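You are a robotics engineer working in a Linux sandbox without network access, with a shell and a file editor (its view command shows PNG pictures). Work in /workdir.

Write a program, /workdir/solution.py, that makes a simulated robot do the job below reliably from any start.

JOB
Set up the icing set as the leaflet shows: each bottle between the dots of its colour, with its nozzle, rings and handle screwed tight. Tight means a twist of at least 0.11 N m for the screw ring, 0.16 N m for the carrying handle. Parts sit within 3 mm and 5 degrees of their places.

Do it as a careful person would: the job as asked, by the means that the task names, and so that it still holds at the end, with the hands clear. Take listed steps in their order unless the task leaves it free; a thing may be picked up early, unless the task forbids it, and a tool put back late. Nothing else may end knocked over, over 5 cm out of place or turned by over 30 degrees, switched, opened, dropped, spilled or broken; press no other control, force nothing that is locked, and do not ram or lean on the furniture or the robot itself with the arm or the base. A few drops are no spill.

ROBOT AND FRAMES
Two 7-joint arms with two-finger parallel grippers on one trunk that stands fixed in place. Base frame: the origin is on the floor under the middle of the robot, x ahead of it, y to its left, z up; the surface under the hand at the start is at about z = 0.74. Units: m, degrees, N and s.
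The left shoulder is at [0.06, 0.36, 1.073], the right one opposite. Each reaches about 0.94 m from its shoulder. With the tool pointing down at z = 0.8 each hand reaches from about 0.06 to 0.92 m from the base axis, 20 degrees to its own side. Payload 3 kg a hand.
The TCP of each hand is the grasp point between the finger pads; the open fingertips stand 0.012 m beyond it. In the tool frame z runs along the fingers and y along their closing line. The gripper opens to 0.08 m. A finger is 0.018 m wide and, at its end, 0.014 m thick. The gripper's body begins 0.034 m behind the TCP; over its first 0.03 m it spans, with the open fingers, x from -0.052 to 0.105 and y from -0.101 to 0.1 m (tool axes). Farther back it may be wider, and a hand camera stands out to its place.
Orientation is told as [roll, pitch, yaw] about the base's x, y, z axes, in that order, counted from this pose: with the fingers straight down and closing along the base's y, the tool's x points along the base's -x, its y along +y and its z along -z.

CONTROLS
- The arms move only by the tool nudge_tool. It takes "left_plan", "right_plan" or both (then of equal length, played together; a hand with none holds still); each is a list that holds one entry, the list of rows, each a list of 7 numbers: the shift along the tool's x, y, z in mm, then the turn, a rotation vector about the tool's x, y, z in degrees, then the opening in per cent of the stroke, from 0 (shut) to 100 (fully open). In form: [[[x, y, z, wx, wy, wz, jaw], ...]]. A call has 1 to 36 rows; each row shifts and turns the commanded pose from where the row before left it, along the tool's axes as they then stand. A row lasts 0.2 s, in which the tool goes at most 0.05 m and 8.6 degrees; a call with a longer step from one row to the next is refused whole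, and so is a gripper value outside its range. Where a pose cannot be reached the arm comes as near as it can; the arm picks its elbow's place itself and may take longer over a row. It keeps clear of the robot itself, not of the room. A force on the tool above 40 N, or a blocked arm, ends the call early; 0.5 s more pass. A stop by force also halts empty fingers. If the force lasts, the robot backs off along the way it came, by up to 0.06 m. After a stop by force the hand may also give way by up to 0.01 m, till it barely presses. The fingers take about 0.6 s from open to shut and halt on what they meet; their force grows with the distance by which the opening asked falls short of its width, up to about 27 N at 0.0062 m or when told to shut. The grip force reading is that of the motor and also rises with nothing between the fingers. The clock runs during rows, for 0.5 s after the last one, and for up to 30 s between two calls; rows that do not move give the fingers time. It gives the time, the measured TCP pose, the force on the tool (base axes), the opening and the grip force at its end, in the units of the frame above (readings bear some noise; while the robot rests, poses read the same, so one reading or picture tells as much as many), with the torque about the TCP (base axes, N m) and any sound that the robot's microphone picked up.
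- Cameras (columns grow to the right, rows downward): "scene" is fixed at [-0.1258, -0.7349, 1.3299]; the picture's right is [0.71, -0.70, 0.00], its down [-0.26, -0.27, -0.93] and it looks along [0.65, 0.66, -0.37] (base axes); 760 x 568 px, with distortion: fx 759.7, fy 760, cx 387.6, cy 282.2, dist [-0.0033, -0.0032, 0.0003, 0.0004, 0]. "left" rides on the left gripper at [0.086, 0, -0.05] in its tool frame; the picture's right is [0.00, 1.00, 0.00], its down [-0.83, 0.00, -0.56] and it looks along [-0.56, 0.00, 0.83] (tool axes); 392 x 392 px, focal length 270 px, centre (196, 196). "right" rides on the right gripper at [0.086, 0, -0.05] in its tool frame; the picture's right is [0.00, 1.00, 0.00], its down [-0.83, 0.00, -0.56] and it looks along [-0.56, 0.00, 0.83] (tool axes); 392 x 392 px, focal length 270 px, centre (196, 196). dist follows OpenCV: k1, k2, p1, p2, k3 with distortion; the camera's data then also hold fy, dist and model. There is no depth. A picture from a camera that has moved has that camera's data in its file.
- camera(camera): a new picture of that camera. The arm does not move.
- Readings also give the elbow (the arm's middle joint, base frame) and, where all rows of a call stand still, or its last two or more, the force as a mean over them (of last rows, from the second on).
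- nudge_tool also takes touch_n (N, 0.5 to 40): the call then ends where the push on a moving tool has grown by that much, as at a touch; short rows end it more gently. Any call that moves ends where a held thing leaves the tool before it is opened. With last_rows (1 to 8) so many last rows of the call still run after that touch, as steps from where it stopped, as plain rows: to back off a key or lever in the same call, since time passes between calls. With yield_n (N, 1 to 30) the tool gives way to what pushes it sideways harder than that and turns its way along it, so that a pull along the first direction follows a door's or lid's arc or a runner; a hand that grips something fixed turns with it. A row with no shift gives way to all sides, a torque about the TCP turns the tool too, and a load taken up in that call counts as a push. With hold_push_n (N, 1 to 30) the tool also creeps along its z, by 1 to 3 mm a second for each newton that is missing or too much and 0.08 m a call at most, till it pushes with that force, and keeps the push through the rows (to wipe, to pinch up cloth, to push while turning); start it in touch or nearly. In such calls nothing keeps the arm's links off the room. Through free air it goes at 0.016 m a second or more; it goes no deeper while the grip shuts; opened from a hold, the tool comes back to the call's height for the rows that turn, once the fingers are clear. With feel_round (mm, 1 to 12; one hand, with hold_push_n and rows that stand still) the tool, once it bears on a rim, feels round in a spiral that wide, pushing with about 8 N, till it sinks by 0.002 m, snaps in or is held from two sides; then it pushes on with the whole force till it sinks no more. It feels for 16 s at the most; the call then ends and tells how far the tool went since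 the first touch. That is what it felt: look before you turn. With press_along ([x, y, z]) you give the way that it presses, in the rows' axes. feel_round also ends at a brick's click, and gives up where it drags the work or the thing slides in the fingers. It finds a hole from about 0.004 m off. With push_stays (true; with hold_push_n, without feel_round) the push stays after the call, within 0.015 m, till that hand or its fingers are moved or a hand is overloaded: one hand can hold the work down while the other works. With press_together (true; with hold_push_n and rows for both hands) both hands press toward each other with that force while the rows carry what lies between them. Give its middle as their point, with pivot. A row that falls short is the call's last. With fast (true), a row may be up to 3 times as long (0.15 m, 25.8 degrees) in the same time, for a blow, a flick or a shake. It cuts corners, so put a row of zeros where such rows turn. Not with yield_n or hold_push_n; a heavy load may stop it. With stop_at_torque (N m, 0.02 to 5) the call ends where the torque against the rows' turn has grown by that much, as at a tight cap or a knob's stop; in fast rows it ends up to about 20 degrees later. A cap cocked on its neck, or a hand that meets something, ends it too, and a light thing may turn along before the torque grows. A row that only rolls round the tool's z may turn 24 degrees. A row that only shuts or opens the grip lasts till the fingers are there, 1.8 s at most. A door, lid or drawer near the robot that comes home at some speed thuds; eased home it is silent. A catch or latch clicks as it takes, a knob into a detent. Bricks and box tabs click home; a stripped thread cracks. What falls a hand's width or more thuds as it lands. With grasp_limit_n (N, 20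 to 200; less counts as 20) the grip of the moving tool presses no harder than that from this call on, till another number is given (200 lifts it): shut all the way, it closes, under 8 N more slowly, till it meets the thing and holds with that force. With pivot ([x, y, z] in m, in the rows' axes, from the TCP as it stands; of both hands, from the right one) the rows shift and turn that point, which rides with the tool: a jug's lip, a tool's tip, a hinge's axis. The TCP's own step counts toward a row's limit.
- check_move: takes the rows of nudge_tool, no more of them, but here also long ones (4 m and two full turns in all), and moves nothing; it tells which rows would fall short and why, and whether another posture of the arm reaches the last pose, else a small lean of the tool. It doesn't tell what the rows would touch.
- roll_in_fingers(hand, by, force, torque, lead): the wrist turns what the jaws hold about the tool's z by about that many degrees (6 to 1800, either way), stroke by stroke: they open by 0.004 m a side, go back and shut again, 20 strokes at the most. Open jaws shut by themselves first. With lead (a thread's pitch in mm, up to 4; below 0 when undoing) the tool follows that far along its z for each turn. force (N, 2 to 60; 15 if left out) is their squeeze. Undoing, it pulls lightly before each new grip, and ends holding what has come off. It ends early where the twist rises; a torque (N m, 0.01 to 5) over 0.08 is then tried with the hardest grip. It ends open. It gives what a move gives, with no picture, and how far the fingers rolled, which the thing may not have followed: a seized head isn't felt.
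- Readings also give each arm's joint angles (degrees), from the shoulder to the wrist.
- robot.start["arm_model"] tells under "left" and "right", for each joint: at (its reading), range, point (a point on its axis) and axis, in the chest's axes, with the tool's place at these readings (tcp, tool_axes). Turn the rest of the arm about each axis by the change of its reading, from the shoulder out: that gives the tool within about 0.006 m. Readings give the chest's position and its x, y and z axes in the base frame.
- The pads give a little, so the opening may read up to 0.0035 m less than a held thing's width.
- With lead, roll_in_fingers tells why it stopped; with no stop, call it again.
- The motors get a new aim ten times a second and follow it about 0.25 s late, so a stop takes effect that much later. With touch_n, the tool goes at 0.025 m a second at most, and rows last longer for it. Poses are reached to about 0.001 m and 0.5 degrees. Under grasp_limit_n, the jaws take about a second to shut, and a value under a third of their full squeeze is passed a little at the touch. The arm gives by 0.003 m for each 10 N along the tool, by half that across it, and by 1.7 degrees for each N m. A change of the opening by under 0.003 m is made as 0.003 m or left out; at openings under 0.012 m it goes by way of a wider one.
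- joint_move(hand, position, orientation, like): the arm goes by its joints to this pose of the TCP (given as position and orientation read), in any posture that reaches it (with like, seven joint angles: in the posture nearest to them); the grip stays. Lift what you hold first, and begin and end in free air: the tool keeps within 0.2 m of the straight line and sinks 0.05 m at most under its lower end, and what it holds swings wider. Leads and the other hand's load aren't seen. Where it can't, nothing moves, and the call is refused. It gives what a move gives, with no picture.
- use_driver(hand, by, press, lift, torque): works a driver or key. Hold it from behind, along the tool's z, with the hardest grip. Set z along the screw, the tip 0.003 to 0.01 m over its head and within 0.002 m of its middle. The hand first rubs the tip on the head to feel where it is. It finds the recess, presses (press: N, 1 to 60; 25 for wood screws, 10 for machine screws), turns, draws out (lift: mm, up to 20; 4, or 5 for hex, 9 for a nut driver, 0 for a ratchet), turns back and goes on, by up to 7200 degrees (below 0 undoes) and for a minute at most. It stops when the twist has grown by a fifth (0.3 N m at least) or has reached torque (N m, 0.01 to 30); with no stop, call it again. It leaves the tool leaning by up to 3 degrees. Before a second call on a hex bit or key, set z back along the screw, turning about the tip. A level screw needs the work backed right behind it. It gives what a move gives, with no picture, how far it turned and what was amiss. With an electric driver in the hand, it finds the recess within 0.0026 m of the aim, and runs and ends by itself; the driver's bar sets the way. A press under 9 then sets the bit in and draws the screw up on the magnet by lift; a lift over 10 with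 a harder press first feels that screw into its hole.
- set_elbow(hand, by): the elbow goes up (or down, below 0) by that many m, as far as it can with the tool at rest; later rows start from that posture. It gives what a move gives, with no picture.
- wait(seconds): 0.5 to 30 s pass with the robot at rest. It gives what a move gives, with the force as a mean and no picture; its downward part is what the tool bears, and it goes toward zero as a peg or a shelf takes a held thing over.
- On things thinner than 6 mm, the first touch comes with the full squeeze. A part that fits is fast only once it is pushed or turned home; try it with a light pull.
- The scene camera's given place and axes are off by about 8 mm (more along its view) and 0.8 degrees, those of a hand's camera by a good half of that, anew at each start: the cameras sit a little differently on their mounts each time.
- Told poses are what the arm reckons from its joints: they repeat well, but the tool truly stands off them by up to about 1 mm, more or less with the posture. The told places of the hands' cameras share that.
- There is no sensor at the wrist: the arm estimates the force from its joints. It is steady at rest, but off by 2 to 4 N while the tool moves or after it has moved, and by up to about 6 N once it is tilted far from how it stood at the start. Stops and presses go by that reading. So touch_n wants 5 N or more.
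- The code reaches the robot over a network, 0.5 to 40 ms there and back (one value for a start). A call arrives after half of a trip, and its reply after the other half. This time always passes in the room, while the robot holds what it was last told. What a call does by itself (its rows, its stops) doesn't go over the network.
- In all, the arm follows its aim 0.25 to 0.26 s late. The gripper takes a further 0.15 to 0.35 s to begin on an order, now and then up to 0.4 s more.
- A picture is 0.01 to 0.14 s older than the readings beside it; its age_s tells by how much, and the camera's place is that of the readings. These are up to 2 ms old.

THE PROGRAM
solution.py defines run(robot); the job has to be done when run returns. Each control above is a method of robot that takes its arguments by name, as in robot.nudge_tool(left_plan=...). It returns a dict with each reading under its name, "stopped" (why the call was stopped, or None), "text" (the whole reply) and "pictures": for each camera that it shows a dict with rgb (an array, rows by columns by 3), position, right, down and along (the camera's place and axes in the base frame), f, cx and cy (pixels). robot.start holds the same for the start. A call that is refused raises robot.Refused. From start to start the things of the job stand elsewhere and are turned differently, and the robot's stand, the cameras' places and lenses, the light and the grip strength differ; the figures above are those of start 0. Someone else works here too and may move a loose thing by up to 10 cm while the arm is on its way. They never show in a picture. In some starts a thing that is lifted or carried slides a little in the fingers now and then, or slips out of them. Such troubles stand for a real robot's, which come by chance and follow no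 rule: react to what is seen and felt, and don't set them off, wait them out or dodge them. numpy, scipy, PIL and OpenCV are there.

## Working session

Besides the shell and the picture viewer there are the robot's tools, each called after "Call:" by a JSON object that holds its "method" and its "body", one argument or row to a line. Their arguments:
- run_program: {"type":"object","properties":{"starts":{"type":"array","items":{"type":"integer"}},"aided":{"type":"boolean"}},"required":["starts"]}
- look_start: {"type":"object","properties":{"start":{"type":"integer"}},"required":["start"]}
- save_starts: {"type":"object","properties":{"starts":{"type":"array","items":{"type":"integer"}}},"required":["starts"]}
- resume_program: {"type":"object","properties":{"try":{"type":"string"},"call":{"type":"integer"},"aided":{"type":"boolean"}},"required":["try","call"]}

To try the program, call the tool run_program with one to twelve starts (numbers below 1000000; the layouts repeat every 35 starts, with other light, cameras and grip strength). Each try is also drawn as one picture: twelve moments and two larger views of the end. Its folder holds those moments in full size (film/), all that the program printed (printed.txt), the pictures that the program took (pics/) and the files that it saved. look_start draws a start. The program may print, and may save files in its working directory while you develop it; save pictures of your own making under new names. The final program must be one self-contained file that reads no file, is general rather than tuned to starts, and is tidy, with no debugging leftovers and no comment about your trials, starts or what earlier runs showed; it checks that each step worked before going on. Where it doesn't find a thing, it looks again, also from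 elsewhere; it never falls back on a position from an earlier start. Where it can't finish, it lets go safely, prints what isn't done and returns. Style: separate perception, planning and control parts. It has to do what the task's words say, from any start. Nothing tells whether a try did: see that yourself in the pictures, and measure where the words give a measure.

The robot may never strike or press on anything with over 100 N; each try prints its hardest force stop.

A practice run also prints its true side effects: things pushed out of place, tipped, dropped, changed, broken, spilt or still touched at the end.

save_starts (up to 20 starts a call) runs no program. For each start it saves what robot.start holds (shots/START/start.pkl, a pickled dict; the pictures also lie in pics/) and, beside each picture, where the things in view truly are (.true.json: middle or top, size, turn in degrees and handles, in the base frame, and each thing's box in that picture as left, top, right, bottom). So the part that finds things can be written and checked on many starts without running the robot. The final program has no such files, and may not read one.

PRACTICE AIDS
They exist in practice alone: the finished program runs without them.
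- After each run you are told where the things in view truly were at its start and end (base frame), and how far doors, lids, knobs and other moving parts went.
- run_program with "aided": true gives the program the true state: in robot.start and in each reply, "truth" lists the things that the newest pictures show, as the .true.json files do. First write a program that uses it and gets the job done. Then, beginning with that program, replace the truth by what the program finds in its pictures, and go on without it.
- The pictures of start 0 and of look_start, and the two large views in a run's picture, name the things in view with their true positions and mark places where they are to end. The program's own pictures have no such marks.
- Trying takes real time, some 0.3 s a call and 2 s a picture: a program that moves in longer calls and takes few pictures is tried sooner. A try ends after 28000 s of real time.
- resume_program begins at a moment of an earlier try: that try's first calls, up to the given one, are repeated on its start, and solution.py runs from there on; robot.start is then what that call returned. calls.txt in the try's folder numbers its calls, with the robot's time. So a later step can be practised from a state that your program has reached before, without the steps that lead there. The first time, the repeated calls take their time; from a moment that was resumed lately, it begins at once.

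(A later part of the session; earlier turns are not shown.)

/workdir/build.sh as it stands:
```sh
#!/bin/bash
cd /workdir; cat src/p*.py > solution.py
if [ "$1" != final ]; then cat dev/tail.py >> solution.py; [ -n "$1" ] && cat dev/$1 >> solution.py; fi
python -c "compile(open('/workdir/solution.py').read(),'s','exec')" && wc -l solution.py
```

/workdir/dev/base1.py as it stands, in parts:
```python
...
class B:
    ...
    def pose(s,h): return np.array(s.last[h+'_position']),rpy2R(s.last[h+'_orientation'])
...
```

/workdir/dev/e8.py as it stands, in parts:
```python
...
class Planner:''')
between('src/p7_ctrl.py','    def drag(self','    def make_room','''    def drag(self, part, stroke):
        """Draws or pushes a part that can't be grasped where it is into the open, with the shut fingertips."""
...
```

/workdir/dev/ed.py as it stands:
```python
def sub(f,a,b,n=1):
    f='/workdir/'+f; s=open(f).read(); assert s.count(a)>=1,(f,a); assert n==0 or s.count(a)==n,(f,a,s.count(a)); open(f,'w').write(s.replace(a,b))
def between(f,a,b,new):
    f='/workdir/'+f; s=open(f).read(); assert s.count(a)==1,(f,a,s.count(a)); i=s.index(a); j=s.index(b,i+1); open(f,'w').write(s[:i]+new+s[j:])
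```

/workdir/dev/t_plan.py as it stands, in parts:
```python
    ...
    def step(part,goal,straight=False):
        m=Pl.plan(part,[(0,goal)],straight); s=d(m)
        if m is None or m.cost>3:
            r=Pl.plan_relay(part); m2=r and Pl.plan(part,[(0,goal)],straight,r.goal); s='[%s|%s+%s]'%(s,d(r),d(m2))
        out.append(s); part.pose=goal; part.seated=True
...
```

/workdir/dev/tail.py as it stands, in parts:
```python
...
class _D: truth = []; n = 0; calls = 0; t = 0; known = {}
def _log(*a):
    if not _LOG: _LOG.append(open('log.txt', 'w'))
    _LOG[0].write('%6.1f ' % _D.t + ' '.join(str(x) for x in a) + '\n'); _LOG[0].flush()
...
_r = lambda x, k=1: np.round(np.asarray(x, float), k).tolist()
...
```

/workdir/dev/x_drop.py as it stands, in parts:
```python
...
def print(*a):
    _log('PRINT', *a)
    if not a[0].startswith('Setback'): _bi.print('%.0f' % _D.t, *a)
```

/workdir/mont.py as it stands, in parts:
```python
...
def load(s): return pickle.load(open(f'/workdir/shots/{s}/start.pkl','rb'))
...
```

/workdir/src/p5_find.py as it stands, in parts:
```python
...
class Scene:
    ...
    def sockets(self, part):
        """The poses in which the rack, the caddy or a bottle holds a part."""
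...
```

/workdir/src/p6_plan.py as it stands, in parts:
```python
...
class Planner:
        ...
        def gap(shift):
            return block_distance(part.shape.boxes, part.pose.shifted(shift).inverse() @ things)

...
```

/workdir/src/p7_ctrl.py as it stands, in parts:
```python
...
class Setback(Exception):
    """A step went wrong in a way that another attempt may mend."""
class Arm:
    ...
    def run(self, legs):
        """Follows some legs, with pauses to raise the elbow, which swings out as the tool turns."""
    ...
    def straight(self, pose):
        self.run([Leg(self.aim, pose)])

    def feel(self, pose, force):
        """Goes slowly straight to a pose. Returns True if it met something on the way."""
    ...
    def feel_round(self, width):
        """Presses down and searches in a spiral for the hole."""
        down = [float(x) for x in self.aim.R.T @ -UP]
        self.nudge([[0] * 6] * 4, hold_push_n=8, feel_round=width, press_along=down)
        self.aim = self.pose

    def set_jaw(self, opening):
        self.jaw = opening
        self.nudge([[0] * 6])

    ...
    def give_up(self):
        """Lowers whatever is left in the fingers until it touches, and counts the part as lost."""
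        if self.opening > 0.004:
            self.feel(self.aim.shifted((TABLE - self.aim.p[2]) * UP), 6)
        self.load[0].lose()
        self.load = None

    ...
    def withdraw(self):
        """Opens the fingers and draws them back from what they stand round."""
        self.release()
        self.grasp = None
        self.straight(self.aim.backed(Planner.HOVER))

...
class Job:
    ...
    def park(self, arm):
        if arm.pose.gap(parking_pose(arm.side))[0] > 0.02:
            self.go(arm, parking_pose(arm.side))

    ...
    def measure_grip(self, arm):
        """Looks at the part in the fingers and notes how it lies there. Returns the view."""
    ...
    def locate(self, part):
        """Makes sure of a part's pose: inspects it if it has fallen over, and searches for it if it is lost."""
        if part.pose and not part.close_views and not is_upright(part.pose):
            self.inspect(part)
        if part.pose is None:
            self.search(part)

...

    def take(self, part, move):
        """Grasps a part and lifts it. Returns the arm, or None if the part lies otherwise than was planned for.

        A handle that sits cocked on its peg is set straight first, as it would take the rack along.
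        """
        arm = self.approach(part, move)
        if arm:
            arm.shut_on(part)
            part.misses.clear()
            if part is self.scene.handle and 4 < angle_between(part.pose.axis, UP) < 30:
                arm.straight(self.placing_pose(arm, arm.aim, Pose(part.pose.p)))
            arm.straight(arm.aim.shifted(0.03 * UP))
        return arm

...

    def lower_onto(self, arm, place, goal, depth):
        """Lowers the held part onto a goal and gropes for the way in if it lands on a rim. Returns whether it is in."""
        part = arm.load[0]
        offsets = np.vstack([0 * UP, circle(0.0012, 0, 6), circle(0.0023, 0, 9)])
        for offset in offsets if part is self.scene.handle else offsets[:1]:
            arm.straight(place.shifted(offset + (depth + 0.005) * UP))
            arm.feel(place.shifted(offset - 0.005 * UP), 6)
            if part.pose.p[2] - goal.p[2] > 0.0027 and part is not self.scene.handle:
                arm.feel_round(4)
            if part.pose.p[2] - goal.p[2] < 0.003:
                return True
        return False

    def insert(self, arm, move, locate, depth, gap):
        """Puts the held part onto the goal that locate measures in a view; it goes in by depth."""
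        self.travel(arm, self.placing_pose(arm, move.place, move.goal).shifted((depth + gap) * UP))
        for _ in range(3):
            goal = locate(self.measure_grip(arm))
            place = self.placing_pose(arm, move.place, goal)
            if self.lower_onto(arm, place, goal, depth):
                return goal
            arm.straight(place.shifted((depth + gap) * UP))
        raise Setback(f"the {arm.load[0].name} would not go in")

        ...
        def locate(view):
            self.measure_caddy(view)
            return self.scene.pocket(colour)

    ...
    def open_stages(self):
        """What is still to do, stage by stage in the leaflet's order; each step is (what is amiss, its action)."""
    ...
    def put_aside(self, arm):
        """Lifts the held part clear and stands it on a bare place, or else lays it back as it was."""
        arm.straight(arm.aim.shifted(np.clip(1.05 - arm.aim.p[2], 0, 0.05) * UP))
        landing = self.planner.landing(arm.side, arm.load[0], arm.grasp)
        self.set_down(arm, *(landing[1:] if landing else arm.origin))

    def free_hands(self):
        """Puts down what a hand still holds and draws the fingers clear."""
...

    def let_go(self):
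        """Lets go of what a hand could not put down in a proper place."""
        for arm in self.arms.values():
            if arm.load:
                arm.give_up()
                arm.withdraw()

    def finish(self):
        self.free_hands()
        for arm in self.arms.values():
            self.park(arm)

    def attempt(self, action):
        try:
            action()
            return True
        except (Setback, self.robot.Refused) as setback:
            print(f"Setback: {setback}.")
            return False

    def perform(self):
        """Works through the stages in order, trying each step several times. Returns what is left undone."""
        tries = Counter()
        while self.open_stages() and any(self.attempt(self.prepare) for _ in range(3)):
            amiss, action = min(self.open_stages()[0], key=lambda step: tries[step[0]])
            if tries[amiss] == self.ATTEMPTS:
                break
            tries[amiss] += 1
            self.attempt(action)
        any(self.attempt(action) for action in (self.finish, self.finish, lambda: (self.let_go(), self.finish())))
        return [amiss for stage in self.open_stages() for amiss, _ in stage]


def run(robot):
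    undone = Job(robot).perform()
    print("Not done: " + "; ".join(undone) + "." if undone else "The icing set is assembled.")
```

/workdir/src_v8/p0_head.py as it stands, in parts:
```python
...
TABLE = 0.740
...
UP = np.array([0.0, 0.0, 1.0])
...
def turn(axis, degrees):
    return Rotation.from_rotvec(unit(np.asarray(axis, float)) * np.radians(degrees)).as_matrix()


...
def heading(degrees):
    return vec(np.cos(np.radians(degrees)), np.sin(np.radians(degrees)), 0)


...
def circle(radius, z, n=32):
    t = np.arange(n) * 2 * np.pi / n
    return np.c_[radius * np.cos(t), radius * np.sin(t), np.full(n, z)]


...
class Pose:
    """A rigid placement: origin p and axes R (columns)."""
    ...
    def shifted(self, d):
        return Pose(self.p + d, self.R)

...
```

```bash
cd /workdir; for f in $(grep -l "TOUCH ring" runs/0[12]*/log.txt); do grep -A4 "TOUCH ring" $f | sed 's/ j[-0-9,]* / /; s/, /,/g' | grep -v '^--' | cut -c1-230 | awk 'NR%5<=3 && NR%5>0'; done | sed "s/{'hold_push_n': 8,'feel_round': 4}//; s/the left tool went since the first touch//; s/the right tool went since the first touch//" | head -50
```

```text
 230.3     TOUCH ring [0.0,-0.7,3.2]
 247.4   #116 nudge l 4  [0.6815,0.1959,0.8616] [1.0,-2.0,-60.0] F [6.1,2.8,7.7] op 0.032  {'': [-0.0015,-0.0012,-0.0024]}
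 247.4     INSERTED ring [-1.3,-1.9,0.8]
 810.6     TOUCH ring [0.4,0.4,3.0]
 827.7   #385 nudge l 4  [0.5772,0.2474,0.8599] [1.0,-2.0,-60.0] F [6.2,4.3,8.9] op 0.0336   {'': [-0.0051,-0.0026,-0.0034]}
 827.7     INSERTED ring [-4.4,-2.2,-0.8]
1009.3     TOUCH ring [-0.2,0.8,2.8]
1026.6   #461 nudge l 4  [0.4645,0.0636,0.8582] [0.0,-2.0,-92.0] F [-0.5,-2.8,7.8] op 0.0321   {'': [-0.0021,0.0025,-0.0005]}
1026.6     INSERTED ring [-1.7,2.9,-0.8]
 534.2     TOUCH ring [0.6,-0.9,2.8]
 551.4   #220 nudge l 4  [0.5676,0.0301,0.8606] [-1.0,-1.0,-50.0] F [3.5,-1.7,10.4] op 0.032   {'': [-0.004,0.0043,-0.0023]}
 551.4     INSERTED ring [-3.3,3.1,0.5]
1289.5     TOUCH ring [0.1,-0.3,2.7]
1306.7   #545 nudge l 4  [0.6619,0.073,0.8582] [1.0,-2.0,-70.0] F [7.7,-3.0,6.2] op 0.0332   {'': [-0.0058,0.0023,-0.0037]}
1306.7     INSERTED ring [-5.0,1.9,-1.0]
 568.5     TOUCH ring [-0.4,0.7,3.4]
 585.6   #252 nudge r 4  [0.5652,0.128,0.8597] [-1.0,-1.0,87.0] F [7.0,1.2,7.3] op 0.032   {'': [-0.0015,-0.0055,-0.0033]}
 585.6     INSERTED ring [-1.0,-4.8,0.1]
 452.5     TOUCH ring [-0.0,0.2,3.4]
 469.6   #164 nudge l 4  [0.5692,0.1886,0.8564] [-0.0,-1.0,-64.0] F [2.0,1.4,6.3] op 0.0324   {'': [-0.0033,-0.0034,-0.0052]}
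 469.6     INSERTED ring [-3.0,-3.3,-2.6]
 464.3     TOUCH ring [0.1,-0.2,2.8]
 481.6   #171 nudge l 4  [0.6028,0.0534,0.8585] [0.0,-1.0,-69.0] F [-0.2,-2.3,8.6] op 0.032   {'': [-0.0001,-0.0003,-0.0017]}
 481.6     INSERTED ring [0.1,0.2,-1.9]
 409.1     TOUCH ring [0.4,0.3,3.9]
 426.2   #182 nudge l 4  [0.7318,0.1133,0.8608] [1.0,-2.0,-70.0] F [0.8,-0.5,9.4] op 0.0318   {'': [-0.002,0.0004,-0.0028]}
 426.2     INSERTED ring [-1.1,0.3,1.0]
 533.4     TOUCH ring [0.9,0.0,3.3]
 550.5   #203 nudge l 4  [0.7181,0.2135,0.8592] [-1.0,-2.0,-63.0] F [-7.2,-6.8,10.7] op 0.032   {'': [-0.0017,0.0042,-0.0024]}
 550.5     INSERTED ring [-1.2,3.9,0.2]
 467.2     TOUCH ring [0.5,-0.8,2.9]
 484.3   #169 nudge l 4  [0.5298,0.3172,0.8628] [0.0,-1.0,-30.0] F [-0.6,0.8,6.8] op 0.0327   {'': [0.0006,-0.0002,-0.0006]}
 484.3     INSERTED ring [1.0,-0.8,2.6]
 445.2     TOUCH ring [0.3,-0.2,2.9]
 462.3   #165 nudge l 4  [0.6718,0.1403,0.8584] [-1.0,-2.0,-62.0] F [-6.6,-1.3,9.2] op 0.0327   {'': [0.0019,0.0019,-0.0041]}
 462.3     INSERTED ring [2.4,1.8,-1.4]
1589.0     TOUCH ring [-0.0,0.1,3.6]
1606.3   #544 nudge l 4  [0.7542,0.1487,0.8608] [0.0,-2.0,-64.0] F [1.6,-3.4,6.8] op 0.0319   {'': [-0.0014,0.0027,-0.003]}
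1606.3     INSERTED ring [-1.1,2.8,0.2]
 322.2     TOUCH ring [0.7,-0.3,5.4]
 339.3   #143 nudge l 4  [0.5379,0.2632,0.8628] [-2.0,-0.0,-61.0] F [-5.6,-1.3,4.0] op 0.0318   {'': [0.0027,0.0032,-0.0025]}
 340.6   #144 nudge l 4  [0.5342,0.2603,0.9062] [1.0,-2.0,-60.0] F [-0.3,-0.3,-3.5] op 0.0318   
```

```bash
cd /workdir; cp -r src src_v9; cd dev; cat > /tmp/e1.py <<'EOF'
from ed import *
f='src/p7_ctrl.py'
between(f,'    def lower_onto(self, arm, place, goal, depth):','    def insert(self, arm, move, locate, depth, gap):','''    def is_down(self, arm, goal):
        """Whether the held part has reached the height of a goal. If it seems not, it may have slid in the fingers."""
        part = arm.load[0]
        highest = goal.p[2] + (0.004 if part in self.scene.rings else 0.003)
        if part.pose.p[2] > highest:
            self.measure_grip(arm)
        return part.pose.p[2] <= highest

    def lower_onto(self, arm, place, goal, depth):
        """Lowers the held part onto a goal and gropes for the way in if it lands on a rim. Returns whether it is in."""
        part = arm.load[0]
        offsets = np.vstack([0 * UP, circle(0.0012, 0, 6), circle(0.0023, 0, 9)])
        for offset in offsets if part.kind.name in self.THREADS else offsets[:1]:
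            aim = place.shifted(offset + (goal.p - place @ arm.load[1].p)[2] * UP)
            arm.straight(aim.shifted((depth + 0.005) * UP))
            arm.feel(aim.shifted(-0.005 * UP), 6)
            if self.is_down(arm, goal):
                return True
            if part.kind.name not in self.THREADS:
                arm.feel_round(4)
                if self.is_down(arm, goal):
                    return True
            self.lift(arm, goal.p[2] + depth + 0.005 - part.pose.p[2])
        return False

''')
sub(f,'''    def take(self, part, move):''','''    def lift(self, arm, height):
        """Lifts the held part. Where it may have caught a thread it is turned back first, so that it comes alone."""
        part = arm.load[0]
        if (part.kind.name in self.THREADS and part.pose.p[2] > TABLE + 0.025
                and any(part.pose.gap(socket)[0] < 0.007 for socket in self.scene.sockets(part))):
            arm.straight(Pose(part.pose.p, turn(UP, 30)) @ arm.aim.shifted(-part.pose.p))
        arm.straight(arm.aim.shifted(height * UP))

    def take(self, part, move):''')
sub(f,'''            arm.straight(arm.aim.shifted(0.03 * UP))
        return arm''','''            self.lift(arm, 0.03)
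        return arm''')
sub(f,'''        arm.straight(arm.aim.shifted(np.clip(1.05 - arm.aim.p[2], 0, 0.05) * UP))
        landing''','''        self.lift(arm, np.clip(1.05 - arm.aim.p[2], 0, 0.05))
        landing''')
between(f,'    def let_go(self):','def run(robot):','''    def let_go(self):
        """Lowers on the spot what a hand could not put down in a proper place."""
        for arm in self.arms.values():
            if arm.load:
                arm.set_jaw(0.0)
                arm.give_up()
                arm.withdraw()
                self.caddy_in_doubt = True

    def finish(self):
        self.free_hands()
        for arm in self.arms.values():
            self.park(arm)

    def attempt(self, *actions):
        try:
            for action in actions:
                action()
            return True
        except (Setback, self.robot.Refused) as setback:
            print(f"Setback: {setback}.")
            return False

    def insist(self, action):
        return self.attempt(action) or any(self.attempt(self.let_go, action) for _ in range(4))

    def perform(self):
        """Works through the stages in order, trying each step several times. Returns what is left undone."""
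        tries = Counter()
        while self.open_stages() and self.insist(self.prepare):
            amiss, action = min(self.open_stages()[0], key=lambda step: tries[step[0]])
            if tries[amiss] == self.ATTEMPTS:
                break
            tries[amiss] += 1
            self.attempt(action)
        self.insist(self.finish)
        return [amiss for stage in self.open_stages() for amiss, _ in stage]


''')
EOF
PYTHONPATH=. python /tmp/e1.py; cat ed.py; grep -n "def run" -B3 -A4 ../src/p7_ctrl.py | tail -12; cat x_drop.py
```

```text
def sub(f,a,b,n=1):
    f='/workdir/'+f; s=open(f).read(); assert s.count(a)>=1,(f,a); assert n==0 or s.count(a)==n,(f,a,s.count(a)); open(f,'w').write(s.replace(a,b))
def between(f,a,b,new):
    f='/workdir/'+f; s=open(f).read(); assert s.count(a)==1,(f,a,s.count(a)); i=s.index(a); j=s.index(b,i+1); open(f,'w').write(s[:i]+new+s[j:])
66:    def run(self, legs):
67-        """Follows some legs, with pauses to raise the elbow, which swings out as the tool turns."""
68-        step, turn_step = (0.028, 6.5) if self.load else (0.04, 7.5)
69-        poses = [pose for leg in legs for pose in leg.rows(step, turn_step)]
70-        turned = np.cumsum([0] + [a.gap(b)[1] for a, b in zip(poses, poses[1:])])
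--
747-        return [amiss for stage in self.open_stages() for amiss, _ in stage]
748-
749-
750:def run(robot):
751-    undone = Job(robot).perform()
752-    print("Not done: " + "; ".join(undone) + "." if undone else "The icing set is assembled.")


# ---- practice build: lets parts fall on purpose and skips the screwing ----
_rng = np.random.default_rng()
_D.dropped = Counter(); _D.armed = None
_take0 = Job.take
def _take(s, part, move):
    arm = _take0(s, part, move)
    if arm and _D.dropped[part] == 0:
        _D.dropped[part] += 1
        if _rng.random() < DROP.get(part.kind.name, 0): _D.armed = _rng.uniform(0.04, 0.26)
    return arm
Job.take = _take
DROP = dict(bottle=.5, nozzle=.8, ring=.8, handle=.9)
_run0 = Arm.run
def _runx(s, legs):
    if _D.armed is None or not s.load: return _run0(s, legs)
    d, _D.armed = _D.armed, None
    poses = [p for leg in legs for p in leg.rows(0.028, 6.5)]
    cum = np.cumsum([a.gap(b)[0] for a, b in zip([s.aim] + poses, poses)]); k = min(int((cum < d).sum()), len(poses) - 1)
    poses = poses[:k + 3]; steps = [a.inverse() @ b for a, b in zip([s.aim] + poses, poses)]
    rows = [[float(x) for x in [*(1000 * q.p), *Rotation.from_matrix(q.R).as_rotvec(degrees=True)]] + [0.0 if i < k else float(100 * (s.opening + 0.012) / STROKE)] for i, q in enumerate(steps)]
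    part = s.load[0]; s.note(s.robot.nudge_tool(**{f"{s.side}_plan": [rows]})); s.aim = s.pose
    _log('DROP', part.name, 'after %.3f' % d, 'at', _r(poses[k].p, 3)); s.jaw = s.opening
    s.nudge([[0] * 6] * 6)
    raise Setback(f"dropped {part.name}")
Arm.run = _runx
def _tighten(s, arm, part, seat):
    arm.withdraw(); part.seated = True; s.tight.add(part)
Job.tighten = _tighten
def _perform(s):
    sc = s.scene; out = []
    steps = ([(sc.bottles[c].name, partial(s.seat_bottle, c), lambda c=c: sc.bottles[c].seated, lambda: True) for c in COLOURS]
             + [(sc.nozzles[c].name, partial(s.seat_nozzle, c), lambda c=c: sc.nozzles[c].seated, lambda c=c: sc.bottles[c].seated) for c in COLOURS]
             + [('ring ' + c, partial(s.screw_ring, c), lambda c=c: s.ring_on.get(c) in s.tight, lambda c=c: sc.bottles[c].seated and sc.nozzles[c].seated) for c in COLOURS]
             + [('handle', s.screw_handle, lambda: sc.handle in s.tight, lambda: True)])
    for name, act, done, can in steps:
        t0 = _D.t
        for k in range(5):
            any(s.attempt(s.prepare) for _ in range(2))
            if done() or not can() or k == 4 or _D.t - t0 > 500: break
            s.attempt(act)
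        _log('STEP', name, 'ok' if done() else 'FAILED' if can() else 'skipped', 'tries', k, '%.0fs' % (_D.t - t0))
        if not done(): out.append(name)
    s.attempt(s.finish); return out
Job.perform = _perform
def print(*a):
    _log('PRINT', *a)
    if not a[0].startswith('Setback'): _bi.print('%.0f' % _D.t, *a)
```

```bash
cd /workdir; cat > dev/x_slide.py <<'EOF'


# ---- practice build: feeds the insertion and screwing steps false beliefs and setbacks ----
_rng = np.random.default_rng(); _D.modes = {}; _D.tm = {}
_ins0 = Job.insert
def _insx(s, arm, move, locate, depth, gap):
    part = arm.load[0]
    mode = None if part in _D.modes else _rng.choice(['slide', 'lift', 'setback', 'aside'] if part.kind.name in ('ring', 'handle') else ['slide', 'slide', 'aside', 'setback'])
    _D.modes[part] = _D.mode = mode; _log('SAB', part.name, mode)
    def loc(v):
        g = locate(v)
        if _D.mode == 'slide':
            _D.mode = None; arm.load = part, arm.load[1].shifted(arm.pose.R.T @ UP * _rng.uniform(0.0035, 0.0055)); part.pose = arm.pose @ arm.load[1]
        if _D.mode == 'aside':
            _D.mode = None; g = g.shifted(0.003 * heading(_rng.uniform(0, 360)))
        return g
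    return _ins0(s, arm, move, loc, depth, gap)
Job.insert = _insx
_down0 = Job.is_down
def _downx(s, arm, goal):
    r = _down0(s, arm, goal); _log('    DOWN', r, _r((arm.load[0].pose.p - goal.p) * 1e3))
    if r and _D.mode in ('lift', 'setback'):
        m, _D.mode = _D.mode, None
        if arm.load[0].kind.name == 'ring' and arm.load[0].pose.p[2] > goal.p[2] + 0.001: arm.feel_round(1)
        if m == 'lift': return False
        raise Setback('sabotage at the goal')
    return r
Job.is_down = _downx
_tight0 = Job.tighten
def _tightx(s, arm, part, seat):
    if part not in _D.tm:
        _D.tm[part] = m = _rng.choice(['none', 'break', 'early', 'early2']); _log('SAB tighten', part.name, m)
        th = s.THREADS[part.kind.name]
        if m == 'break':
            s.turned[part] += arm.roll(300, th.torque, th.lead)[0]; raise Setback('sabotage in the turning')
        if m.startswith('early'):
            roll = arm.roll; n = [0]
            def fake(angle, torque, lead):
                n[0] += 1
                if angle < 0 or n[0] > 2: del arm.roll; return roll(angle, torque, lead)
                return roll(30 if m == 'early' else 150, torque, lead)[0], 'torque asked'
            arm.roll = fake
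    return _tight0(s, arm, part, seat)
Job.tighten = _tightx
EOF
./build.sh x_slide.py
```

```text
2481 solution.py
```

Call:
{"method": "run_program", "body": {
  "starts": [106,113,114,115,116,117],
  "aided": true
}}

```text
start 106: the program ran to its end; ended at 997 s after 344 calls; force stops 0; side effects: none; picture: runs/031_start106/film.png
truly, at the start (base frame, m): marble caddy middle [0.567, 0.215, 0.764], turned 95.0 degrees; chocolate icing bottle middle [0.51, 0.466, 0.789], turned -53.0 degrees; silver star nozzle middle [0.676, -0.076, 0.767], turned -91.0 degrees; pink icing bottle middle [0.672, 0.405, 0.789], turned -69.0 degrees; gold round nozzle middle [0.678, 0.034, 0.767], turned -91.0 degrees; green icing bottle middle [0.501, 0.382, 0.789], turned -125.0 degrees; blue leaf nozzle middle [0.677, -0.021, 0.767], turned -91.0 degrees; screw ring middle [0.569, 0.071, 0.747], turned -71.0 degrees; screw ring middle [0.475, -0.018, 0.747], turned -88.0 degrees; screw ring middle [0.596, -0.037, 0.747], turned -70.0 degrees; carrying handle middle [0.675, -0.134, 0.824], turned -91.0 degrees; icing set leaflet middle [0.843, 0.301, 0.873], turned -83.0 degrees; nozzle rack middle [0.676, -0.051, 0.753], turned -91.0 degrees
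truly, at the end (base frame, m): marble caddy middle [0.566, 0.216, 0.764], turned 96.0 degrees; chocolate icing bottle middle [0.543, 0.165, 0.799], turned -25.0 degrees; silver star nozzle middle [0.543, 0.164, 0.861], turned -124.0 degrees; pink icing bottle middle [0.622, 0.223, 0.799], turned -84.0 degrees; gold round nozzle middle [0.621, 0.223, 0.861], turned -95.0 degrees; green icing bottle middle [0.533, 0.26, 0.799], turned -54.0 degrees; blue leaf nozzle middle [0.532, 0.261, 0.861], turned -73.0 degrees; screw ring middle [0.622, 0.223, 0.846], turned -59.0 degrees; screw ring middle [0.533, 0.26, 0.846], turned -66.0 degrees; screw ring middle [0.543, 0.165, 0.846], turned 43.0 degrees; carrying handle middle [0.566, 0.216, 0.845], turned -71.0 degrees
73 Setback: sabotage at the goal.
195 Setback: sabotage at the goal.
324 Setback: the ring did not run down its thread.
358 Setback: stopped in row 5 (left hand): the held thing left the tool; the commanded pose is now the measured one.
436 Setback: the ring did not run down its thread.
821 Setback: sabotage at the goal.
997 The icing set is assembled.
sim 997 real 1276 calls 344 views 74

start 113: the program ran to its end; ended at 6524 s after 3078 calls; force stops 0; side effects: none; picture: runs/031_start113/film.png
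truly, at the start (base frame, m): marble caddy middle [0.583, 0.109, 0.764], turned 3.0 degrees; chocolate icing bottle middle [0.548, 0.453, 0.789], turned -134.0 degrees; silver star nozzle middle [0.791, -0.134, 0.767], turned -95.0 degrees; pink icing bottle middle [0.641, 0.259, 0.789], turned -98.0 degrees; gold round nozzle middle [0.799, -0.025, 0.767], turned -95.0 degrees; green icing bottle middle [0.547, 0.321, 0.789], turned -121.0 degrees; blue leaf nozzle middle [0.795, -0.079, 0.767], turned -95.0 degrees; screw ring middle [0.503, -0.068, 0.747], turned -57.0 degrees; screw ring middle [0.652, -0.037, 0.747], turned -102.0 degrees; screw ring middle [0.706, -0.149, 0.747], turned -97.0 degrees; carrying handle middle [0.765, -0.19, 0.76], turned -152.0 degrees; icing set leaflet middle [0.835, 0.319, 0.873], turned -95.0 degrees; nozzle rack middle [0.793, -0.109, 0.753], turned -95.0 degrees
truly, at the end (base frame, m): marble caddy middle [0.583, 0.109, 0.764], turned 3.0 degrees; chocolate icing bottle middle [0.533, 0.134, 0.799], turned -117.0 degrees; silver star nozzle middle [0.533, 0.135, 0.861], turned -70.0 degrees; pink icing bottle middle [0.579, -0.161, 0.789], turned -90.0 degrees; gold round nozzle middle [0.579, -0.16, 0.851], turned -25.0 degrees; green icing bottle middle [0.399, -0.119, 0.789], turned 0.0 degrees; blue leaf nozzle middle [0.398, -0.119, 0.851], turned 92.0 degrees; screw ring middle [0.399, -0.119, 0.842], turned 90.0 degrees; screw ring middle [0.579, -0.161, 0.842], turned 53.0 degrees; screw ring middle [0.533, 0.134, 0.846], turned -41.0 degrees; carrying handle middle [0.765, -0.19, 0.76], turned -153.0 degrees
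166 Setback: sabotage at the goal.
199 Setback: sabotage at the goal.
330 Setback: the ring did not run down its thread.
388 Setback: sabotage at the goal.
527 Setback: the pink bottle was not where it had been.
801 Setback: the gold nozzle was not found.
892 Setback: the blue nozzle was not found.
1210 Setback: the fingers met something on the way to the pink bottle.
1395 Setback: the ring was not found.
1612 Setback: the green bottle was not found.
1811 Setback: the ring was not found.
2144 Setback: the pink bottle could not be brought within reach.
2238 Setback: the green bottle was not found.
2651 Setback: the pink bottle could not be brought within reach.
2751 Setback: the green bottle was not found.
3085 Setback: the pink bottle could not be brought within reach.
3184 Setback: the green bottle was not found.
3530 Setback: the pink bottle could not be brought within reach.
3624 Setback: the green bottle was not found.
4047 Setback: the pink bottle could not be brought within reach.
4148 Setback: the green bottle was not found.
4566 Setback: the pink bottle could not be brought within reach.
4663 Setback: the green bottle was not found.
4999 Setback: the pink bottle could not be brought within reach.
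5091 Setback: the green bottle was not found.
5499 Setback: the pink bottle could not be brought within reach.
5600 Setback: the green bottle was not found.
5959 Setback: the pink bottle could not be brought within reach.
6061 Setback: the green bottle was not found.
6419 Setback: the pink bottle could not be brought within reach.
6518 Setback: the green bottle was not found.
6524 Not done: the pink bottle is not in its pocket; the green bottle is not in its pocket; the pink bottle has no nozzle; the green bottle has no nozzle; the pink bottle has no tight ring; the green bottle has no tight ring; the handle is not tight on the caddy.
sim 6524 real 8081 calls 3078 views 982

start 114: the program ran to its end; ended at 994 s after 364 calls; force stops 0; side effects: none; picture: runs/031_start114/film.png
truly, at the start (base frame, m): marble caddy middle [0.619, 0.102, 0.764], turned -76.0 degrees; chocolate icing bottle middle [0.545, 0.418, 0.789], turned 84.0 degrees; silver star nozzle middle [0.733, -0.17, 0.767], turned -88.0 degrees; pink icing bottle middle [0.715, 0.263, 0.789], turned -62.0 degrees; gold round nozzle middle [0.73, -0.06, 0.767], turned -88.0 degrees; green icing bottle middle [0.631, 0.276, 0.789], turned -101.0 degrees; blue leaf nozzle middle [0.732, -0.115, 0.767], turned -88.0 degrees; screw ring middle [0.489, -0.065, 0.747], turned -78.0 degrees; screw ring middle [0.583, -0.129, 0.747], turned -111.0 degrees; screw ring middle [0.632, -0.209, 0.747], turned -113.0 degrees; carrying handle middle [0.616, -0.336, 0.754], turned 44.0 degrees; icing set leaflet middle [0.869, 0.241, 0.873], turned -92.0 degrees; nozzle rack middle [0.733, -0.145, 0.753], turned -88.0 degrees
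truly, at the end (base frame, m): marble caddy middle [0.618, 0.102, 0.764], turned -77.0 degrees; chocolate icing bottle middle [0.635, 0.156, 0.799], turned -17.0 degrees; silver star nozzle middle [0.635, 0.156, 0.861], turned -50.0 degrees; pink icing bottle middle [0.563, 0.09, 0.799], turned -78.0 degrees; gold round nozzle middle [0.564, 0.09, 0.861], turned -72.0 degrees; green icing bottle middle [0.657, 0.061, 0.799], turned -136.0 degrees; blue leaf nozzle middle [0.657, 0.061, 0.861], turned -60.0 degrees; screw ring middle [0.563, 0.09, 0.846], turned 74.0 degrees; screw ring middle [0.657, 0.061, 0.846], turned 19.0 degrees; screw ring middle [0.635, 0.156, 0.846], turned -108.0 degrees; carrying handle middle [0.618, 0.102, 0.845], turned 177.0 degrees
151 Setback: sabotage at the goal.
289 Setback: the ring did not run down its thread.
365 Setback: the ring did not run down its thread.
403 Setback: stopped in row 5 (right hand): the held thing left the tool; the commanded pose is now the measured one.
807 Setback: stopped in row 3 (left hand): the held thing left the tool; the commanded pose is now the measured one.
870 Setback: sabotage in the turning.
994 The icing set is assembled.
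sim 994 real 1303 calls 364 views 79

start 115: the program ran to its end; ended at 1791 s after 748 calls; force stops 1, the hardest at 55 N; side effects: none; picture: runs/031_start115/film.png
truly, at the start (base frame, m): marble caddy middle [0.722, 0.113, 0.764], turned -1.0 degrees; chocolate icing bottle middle [0.647, 0.352, 0.789], turned -105.0 degrees; silver star nozzle middle [0.791, -0.134, 0.767], turned -91.0 degrees; pink icing bottle middle [0.796, 0.317, 0.789], turned 106.0 degrees; gold round nozzle middle [0.792, -0.024, 0.767], turned -91.0 degrees; green icing bottle middle [0.552, 0.262, 0.789], turned -58.0 degrees; blue leaf nozzle middle [0.791, -0.079, 0.767], turned -91.0 degrees; screw ring middle [0.665, -0.044, 0.747], turned -57.0 degrees; screw ring middle [0.623, -0.156, 0.747], turned -92.0 degrees; screw ring middle [0.727, -0.108, 0.747], turned -85.0 degrees; carrying handle middle [0.79, -0.192, 0.824], turned -91.0 degrees; icing set leaflet middle [0.953, 0.223, 0.873], turned -93.0 degrees; nozzle rack middle [0.791, -0.109, 0.753], turned -91.0 degrees
truly, at the end (base frame, m): marble caddy middle [0.722, 0.113, 0.764], turned -1.0 degrees; chocolate icing bottle middle [0.675, 0.143, 0.799], turned -121.0 degrees; silver star nozzle middle [0.675, 0.143, 0.861], turned 92.0 degrees; pink icing bottle middle [0.534, 0.021, 0.789], turned 48.0 degrees; gold round nozzle middle [0.534, 0.022, 0.851], turned -144.0 degrees; green icing bottle middle [0.771, 0.14, 0.799], turned -60.0 degrees; blue leaf nozzle middle [0.771, 0.14, 0.861], turned -164.0 degrees; screw ring middle [0.534, 0.021, 0.842], turned 68.0 degrees; screw ring middle [0.675, 0.143, 0.852], turned -49.0 degrees; screw ring middle [0.771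, 0.14, 0.846], turned 29.0 degrees; carrying handle middle [0.79, -0.192, 0.824], turned -91.0 degrees
80 Setback: sabotage at the goal.
130 Setback: sabotage at the goal.
238 Setback: sabotage at the goal.
369 Setback: the ring did not run down its thread.
617 Setback: the ring did not run down its thread.
670 Setback: the pink bottle was not where it had been.
676 Setback: stopped in row 11 (left hand): the force on the tool passed its limit at 55 N (the readings are from after the stop); the commanded pose is now the measured one.
948 Setback: the ring was not found.
1095 Setback: the fingers met something on the way to the gold nozzle.
1157 Setback: the fingers met something on the way to the gold nozzle.
1223 Setback: the fingers met something on the way to the gold nozzle.
1284 Setback: the fingers met something on the way to the gold nozzle.
1362 Setback: the fingers met something on the way to the pink bottle.
1450 Setback: the fingers met something on the way to the pink bottle.
1528 Setback: the fingers did not close on the gold nozzle.
1597 Setback: the fingers met something on the way to the pink bottle.
1714 Setback: the gold nozzle was not found.
1726 Setback: the fingers met something on the way to the pink bottle.
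1764 Setback: the fingers met something on the way to the pink bottle.
1792 Not done: the pink bottle is not in its pocket; the pink bottle has no nozzle; the pink bottle has no tight ring; the chocolate bottle has no tight ring; the handle is not tight on the caddy.
sim 1792 real 2894 calls 748 views 205

start 116: the program ran to its end; ended at 1205 s after 426 calls; force stops 0; side effects: none; picture: runs/031_start116/film.png
truly, at the start (base frame, m): marble caddy middle [0.553, 0.191, 0.764], turned -178.0 degrees; chocolate icing bottle middle [0.639, 0.557, 0.789], turned -19.0 degrees; silver star nozzle middle [0.785, -0.045, 0.767], turned -86.0 degrees; pink icing bottle middle [0.728, 0.317, 0.789], turned -172.0 degrees; gold round nozzle middle [0.777, 0.065, 0.767], turned -86.0 degrees; green icing bottle middle [0.71, 0.393, 0.789], turned -4.0 degrees; blue leaf nozzle middle [0.781, 0.01, 0.767], turned -86.0 degrees; screw ring middle [0.699, 0.117, 0.747], turned -79.0 degrees; screw ring middle [0.524, -0.024, 0.747], turned 174.0 degrees; screw ring middle [0.628, -0.108, 0.747], turned -68.0 degrees; carrying handle middle [0.789, -0.102, 0.824], turned -86.0 degrees; icing set leaflet middle [0.874, 0.381, 0.873], turned -92.0 degrees
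truly, at the end (base frame, m): marble caddy middle [0.551, 0.192, 0.764], turned -175.0 degrees; chocolate icing bottle middle [0.602, 0.169, 0.799], turned -23.0 degrees; silver star nozzle middle [0.603, 0.17, 0.861], turned -133.0 degrees; pink icing bottle middle [0.546, 0.248, 0.799], turned -174.0 degrees; gold round nozzle middle [0.546, 0.248, 0.861], turned -68.0 degrees; green icing bottle middle [0.506, 0.16, 0.799], turned -57.0 degrees; blue leaf nozzle middle [0.505, 0.16, 0.861], turned 173.0 degrees; screw ring middle [0.546, 0.248, 0.846], turned -154.0 degrees; screw ring middle [0.506, 0.16, 0.846], turned 118.0 degrees; screw ring middle [0.602, 0.169, 0.846], turned -76.0 degrees; carrying handle middle [0.551, 0.192, 0.845], turned -93.0 degrees
170 Setback: stopped in row 5 (left hand): the held thing left the tool; the commanded pose is now the measured one.
353 Setback: the ring did not run down its thread.
462 Setback: the ring did not run down its thread.
553 Setback: sabotage in the turning.
1014 Setback: the handle did not run down its thread.
1205 The icing set is assembled.
sim 1205 real 1537 calls 426 views 96

start 117: the program ran to its end; ended at 1533 s after 563 calls; force stops 0; side effects: none; picture: runs/031_start117/film.png
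truly, at the start (base frame, m): marble caddy middle [0.501, 0.269, 0.764], turned -89.0 degrees; chocolate icing bottle middle [0.514, 0.542, 0.789], turned -103.0 degrees; silver star nozzle middle [0.669, -0.083, 0.767], turned -101.0 degrees; pink icing bottle middle [0.624, 0.475, 0.789], turned 172.0 degrees; gold round nozzle middle [0.691, 0.025, 0.767], turned -101.0 degrees; green icing bottle middle [0.641, 0.308, 0.789], turned -108.0 degrees; blue leaf nozzle middle [0.68, -0.029, 0.767], turned -101.0 degrees; screw ring middle [0.48, 0.125, 0.747], turned -121.0 degrees; screw ring middle [0.585, 0.049, 0.747], turned -177.0 degrees; screw ring middle [0.589, -0.027, 0.747], turned 171.0 degrees; carrying handle middle [0.658, -0.139, 0.824], turned -101.0 degrees; nozzle rack middle [0.674, -0.058, 0.753], turned -101.0 degrees
truly, at the end (base frame, m): marble caddy middle [0.5, 0.269, 0.764], turned -88.0 degrees; chocolate icing bottle middle [0.526, 0.318, 0.799], turned -117.0 degrees; silver star nozzle middle [0.525, 0.318, 0.861], turned 118.0 degrees; pink icing bottle middle [0.444, 0.267, 0.799], turned 93.0 degrees; gold round nozzle middle [0.444, 0.267, 0.861], turned -73.0 degrees; green icing bottle middle [0.53, 0.221, 0.799], turned -147.0 degrees; blue leaf nozzle middle [0.53, 0.221, 0.861], turned -50.0 degrees; screw ring middle [0.444, 0.267, 0.846], turned 12.0 degrees; screw ring middle [0.53, 0.221, 0.846], turned 103.0 degrees; screw ring middle [0.526, 0.318, 0.846], turned -35.0 degrees; carrying handle middle [0.5, 0.269, 0.845], turned -86.0 degrees
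93 Setback: sabotage at the goal.
196 Setback: sabotage at the goal.
249 Setback: stopped in row 11 (left hand): the held thing left the tool; the commanded pose is now the measured one.
377 Setback: the fingers did not close on the ring.
450 Setback: stopped in row 7 (right hand): the held thing left the tool; the commanded pose is now the measured one.
632 Setback: the ring did not run down its thread.
683 Setback: stopped in row 5 (right hand): the held thing left the tool; the commanded pose is now the measured one.
761 Setback: the ring did not run down its thread.
1039 Setback: the ring did not run down its thread.
1303 Setback: sabotage at the goal.
1337 Setback: stopped in row 3 (left hand): the held thing left the tool; the commanded pose is now the measured one.
1400 Setback: sabotage in the turning.
1533 The icing set is assembled.
sim 1533 real 2049 calls 563 views 111
```

```bash
cd /workdir; ./L 31 113 300 400 210 | grep -v "plan \|refit\|DUMP" | cut -c1-210 | head -70
```

```text
 300.6 #168 roll_ r {by: 150,force: 15,torque: 0.24,lead: 3.0} [0.5858,0.0536,0.8596] [-0.0,0.0,-40.0] F [-0.4,1.1,-1.2] op 0.0493 {fingers rolled: 150.0,strokes: 3}
 325.4 #169 roll_ r {by: -660.0,force: 15,torque: 0.48,lead: -3.0} [0.586,0.0531,0.8686] [-0.0,0.0,-100.0] F [-0.4,2.1,-0.2] op 0.032 STOP it has come off its thread and is still held {fingers rolled: -480.0,st
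 326.3 #170 nudge r 1 [0.586,0.0531,0.8686] [-0.0,0.0,-100.0] F [-0.3,2.0,-0.1] op 0.0472 
 327.6 #171 nudge r 4 [0.5858,0.0527,0.9697] [-0.0,0.0,-100.0] F [-1.4,-0.1,-0.7] op 0.0472 
 329.9 #172 nudge r 9 [0.586,0.053,0.9693] [-0.0,-0.0,-150.0] F [-1.1,-0.5,-1.3] op 0.0472 
 329.9 PRINT Setback: the ring did not run down its thread.
 329.9 == search ring
 331.1 #173 set_e r {by: 0.15} [0.5861,0.0528,0.9687] [-0.0,-0.0,-150.0] F [-0.7,-0.7,-0.8] op 0.0472 E[0.26,-0.27,1.31] 
 333.6 #174 nudge r 10 [0.5066,-0.118,1.0058] [-0.0,-0.0,141.0] F [-1.5,1.4,0.1] op 0.0472 
 336.1 #175 nudge r 10 [0.4213,-0.3001,1.0439] [0.0,-0.0,68.0] F [-0.2,0.2,0.5] op 0.0472 
 338.7 #176 nudge r 10 [0.3412,-0.4705,1.0804] [0.0,-0.0,0.0] F [-0.4,1.1,-1.0] op 0.0472 
 342.0 #177 nudge l 14 [0.5279,0.041,0.9667] [-0.0,6.0,10.0] F [0.8,-0.1,3.5] op 0.0797 
 343.8 #179 nudge l 6 [0.5484,0.0727,0.9667] [-0.0,5.0,-29.0] F [2.0,-0.4,3.2] op 0.0797 
 345.7 #180 nudge l 7 [0.5727,0.1106,0.9661] [-0.0,6.0,-75.0] F [2.5,0.2,1.4] op 0.0797 
 345.7 find ring [44,45] 4.0s | 0.80 at [0.5866,0.0538,0.8519] tilt 0.1 err [0.6,0.8,-0.1] tilt 0 | 0.66 at [0.5876,0.0535,0.8501] tilt 0.2 err [1.6,0.5,-1.9] tilt 0
 345.7 -- inspect ring
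 350.3 #182 nudge l 4 [0.5898,0.0437,0.96] [-0.0,16.0,-70.0] F [1.5,0.9,1.7] op 0.0797 
 352.7 #184 nudge l 9 [0.5809,0.0412,0.9592] [7.0,4.0,-10.0] F [2.0,-0.7,1.5] op 0.0797 
 355.0 #185 nudge l 9 [0.5732,0.0369,0.9581] [-0.0,-1.0,50.0] F [1.8,-0.6,2.0] op 0.0797 
 355.0 find ring [46,47] 10.7s | 0.71 at [0.5865,0.0537,0.8517] tilt 0.3 err [0.5,0.7,-0.3] tilt 0 | 0.70 at [0.5864,0.0537,0.852] tilt 0.1 err [0.4,0.7,-0.0] tilt 0
 355.0 == screw_ring green
 355.0 -- take ring
 367.5 #187 nudge l 10 [0.54,-0.0125,0.9083] [1.0,-0.0,-17.0] F [1.3,1.2,2.3] op 0.0499 
 371.0 #188 nudge l 11 [0.5035,-0.0687,0.8548] [0.0,-0.0,-90.0] F [0.8,1.1,2.3] op 0.0499 
 372.9 #190 nudge l 3 [0.5041,-0.0681,0.7954] [0.0,-0.0,-90.0] F [1.7,-0.1,4.0] op 0.0468 
 376.2 #191 nudge l 14 {touch_n: 12} [0.5039,-0.0676,0.7545] [0.0,0.0,-90.0] F [1.5,-0.4,4.2] op 0.0468 
 377.3 #192 nudge l 1 [0.504,-0.0674,0.7545] [0.0,0.0,-90.0] F [1.5,-0.3,3.9] op 0.0322 
 378.4 #193 nudge l 3 [0.5038,-0.0679,0.7843] [0.0,-0.0,-90.0] F [1.4,-0.8,2.1] op 0.0322 
 378.4 SAB ring setback
 378.4 -- insert
 383.3 #194 nudge l 20 [0.6308,0.1401,0.9087] [0.0,-0.0,-70.0] F [1.0,-0.1,2.6] op 0.0322 
 383.3 held ring 49 sup 0.65 base moved [-0.5,-0.2,0.1] turn [-0.1,1.0,0.0] at [0.6309,0.1391,0.901] tilt 1.0 err [0.9,0.1,-1.0] tilt 0
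 384.2 #196 nudge l 1 [0.6307,0.14,0.9023] [-0.0,-1.0,-70.0] F [2.2,-0.7,1.4] op 0.0322 
 388.0 #197 nudge l 16 {touch_n: 6} [0.63,0.1407,0.8593] [0.0,-1.0,-70.0] F [1.1,1.3,2.2] op 0.032 STOP stopped in row 16 (left hand): TOUCH 
 388.0 DOWN True [-0.6,0.2,-1.7]
 388.0 PRINT Setback: sabotage at the goal.
 388.7 #198 nudge l 1 [0.6305,0.1412,0.8594] [0.0,-1.0,-70.0] F [0.3,0.5,3.4] op 0.032 
 388.7 -- put_aside
 390.6 #199 nudge l 7 [0.63,0.141,0.8593] [0.0,-1.0,-40.0] F [0.9,-0.2,2.0] op 0.0331 
 391.9 #200 nudge l 4 [0.6304,0.1411,0.9096] [-0.0,-1.0,-40.0] F [0.0,-0.8,0.4] op 0.0331 
 391.9 == set_down
 397.6 #201 nudge l 22 [0.4594,-0.0785,0.7959] [-0.0,-1.0,-90.0] F [1.2,-1.1,4.5] op 0.0322 
 397.6 TRUE green icing bottle [0.458,-0.029,0.776] yaw -180.0 tilt 71 was [0.63,0.139,0.799]
 397.6 TRUE blue leaf nozzle [0.459,-0.089,0.795] yaw -81.0 tilt 72 was [0.63,0.139,0.861]
 397.6 held ring 50 sup 0.19 base moved [0.8,-0.3,0.6] turn [-0.0,1.5,-0.0] at [0.4589,-0.079,0.7876] tilt 1.6 err [0.9,-0.0,-5.4] tilt 71
 398.5 #203 nudge l 1 [0.4605,-0.0781,0.791] [-0.0,-1.0,-90.0] F [0.9,-0.6,5.2] op 0.032 
```

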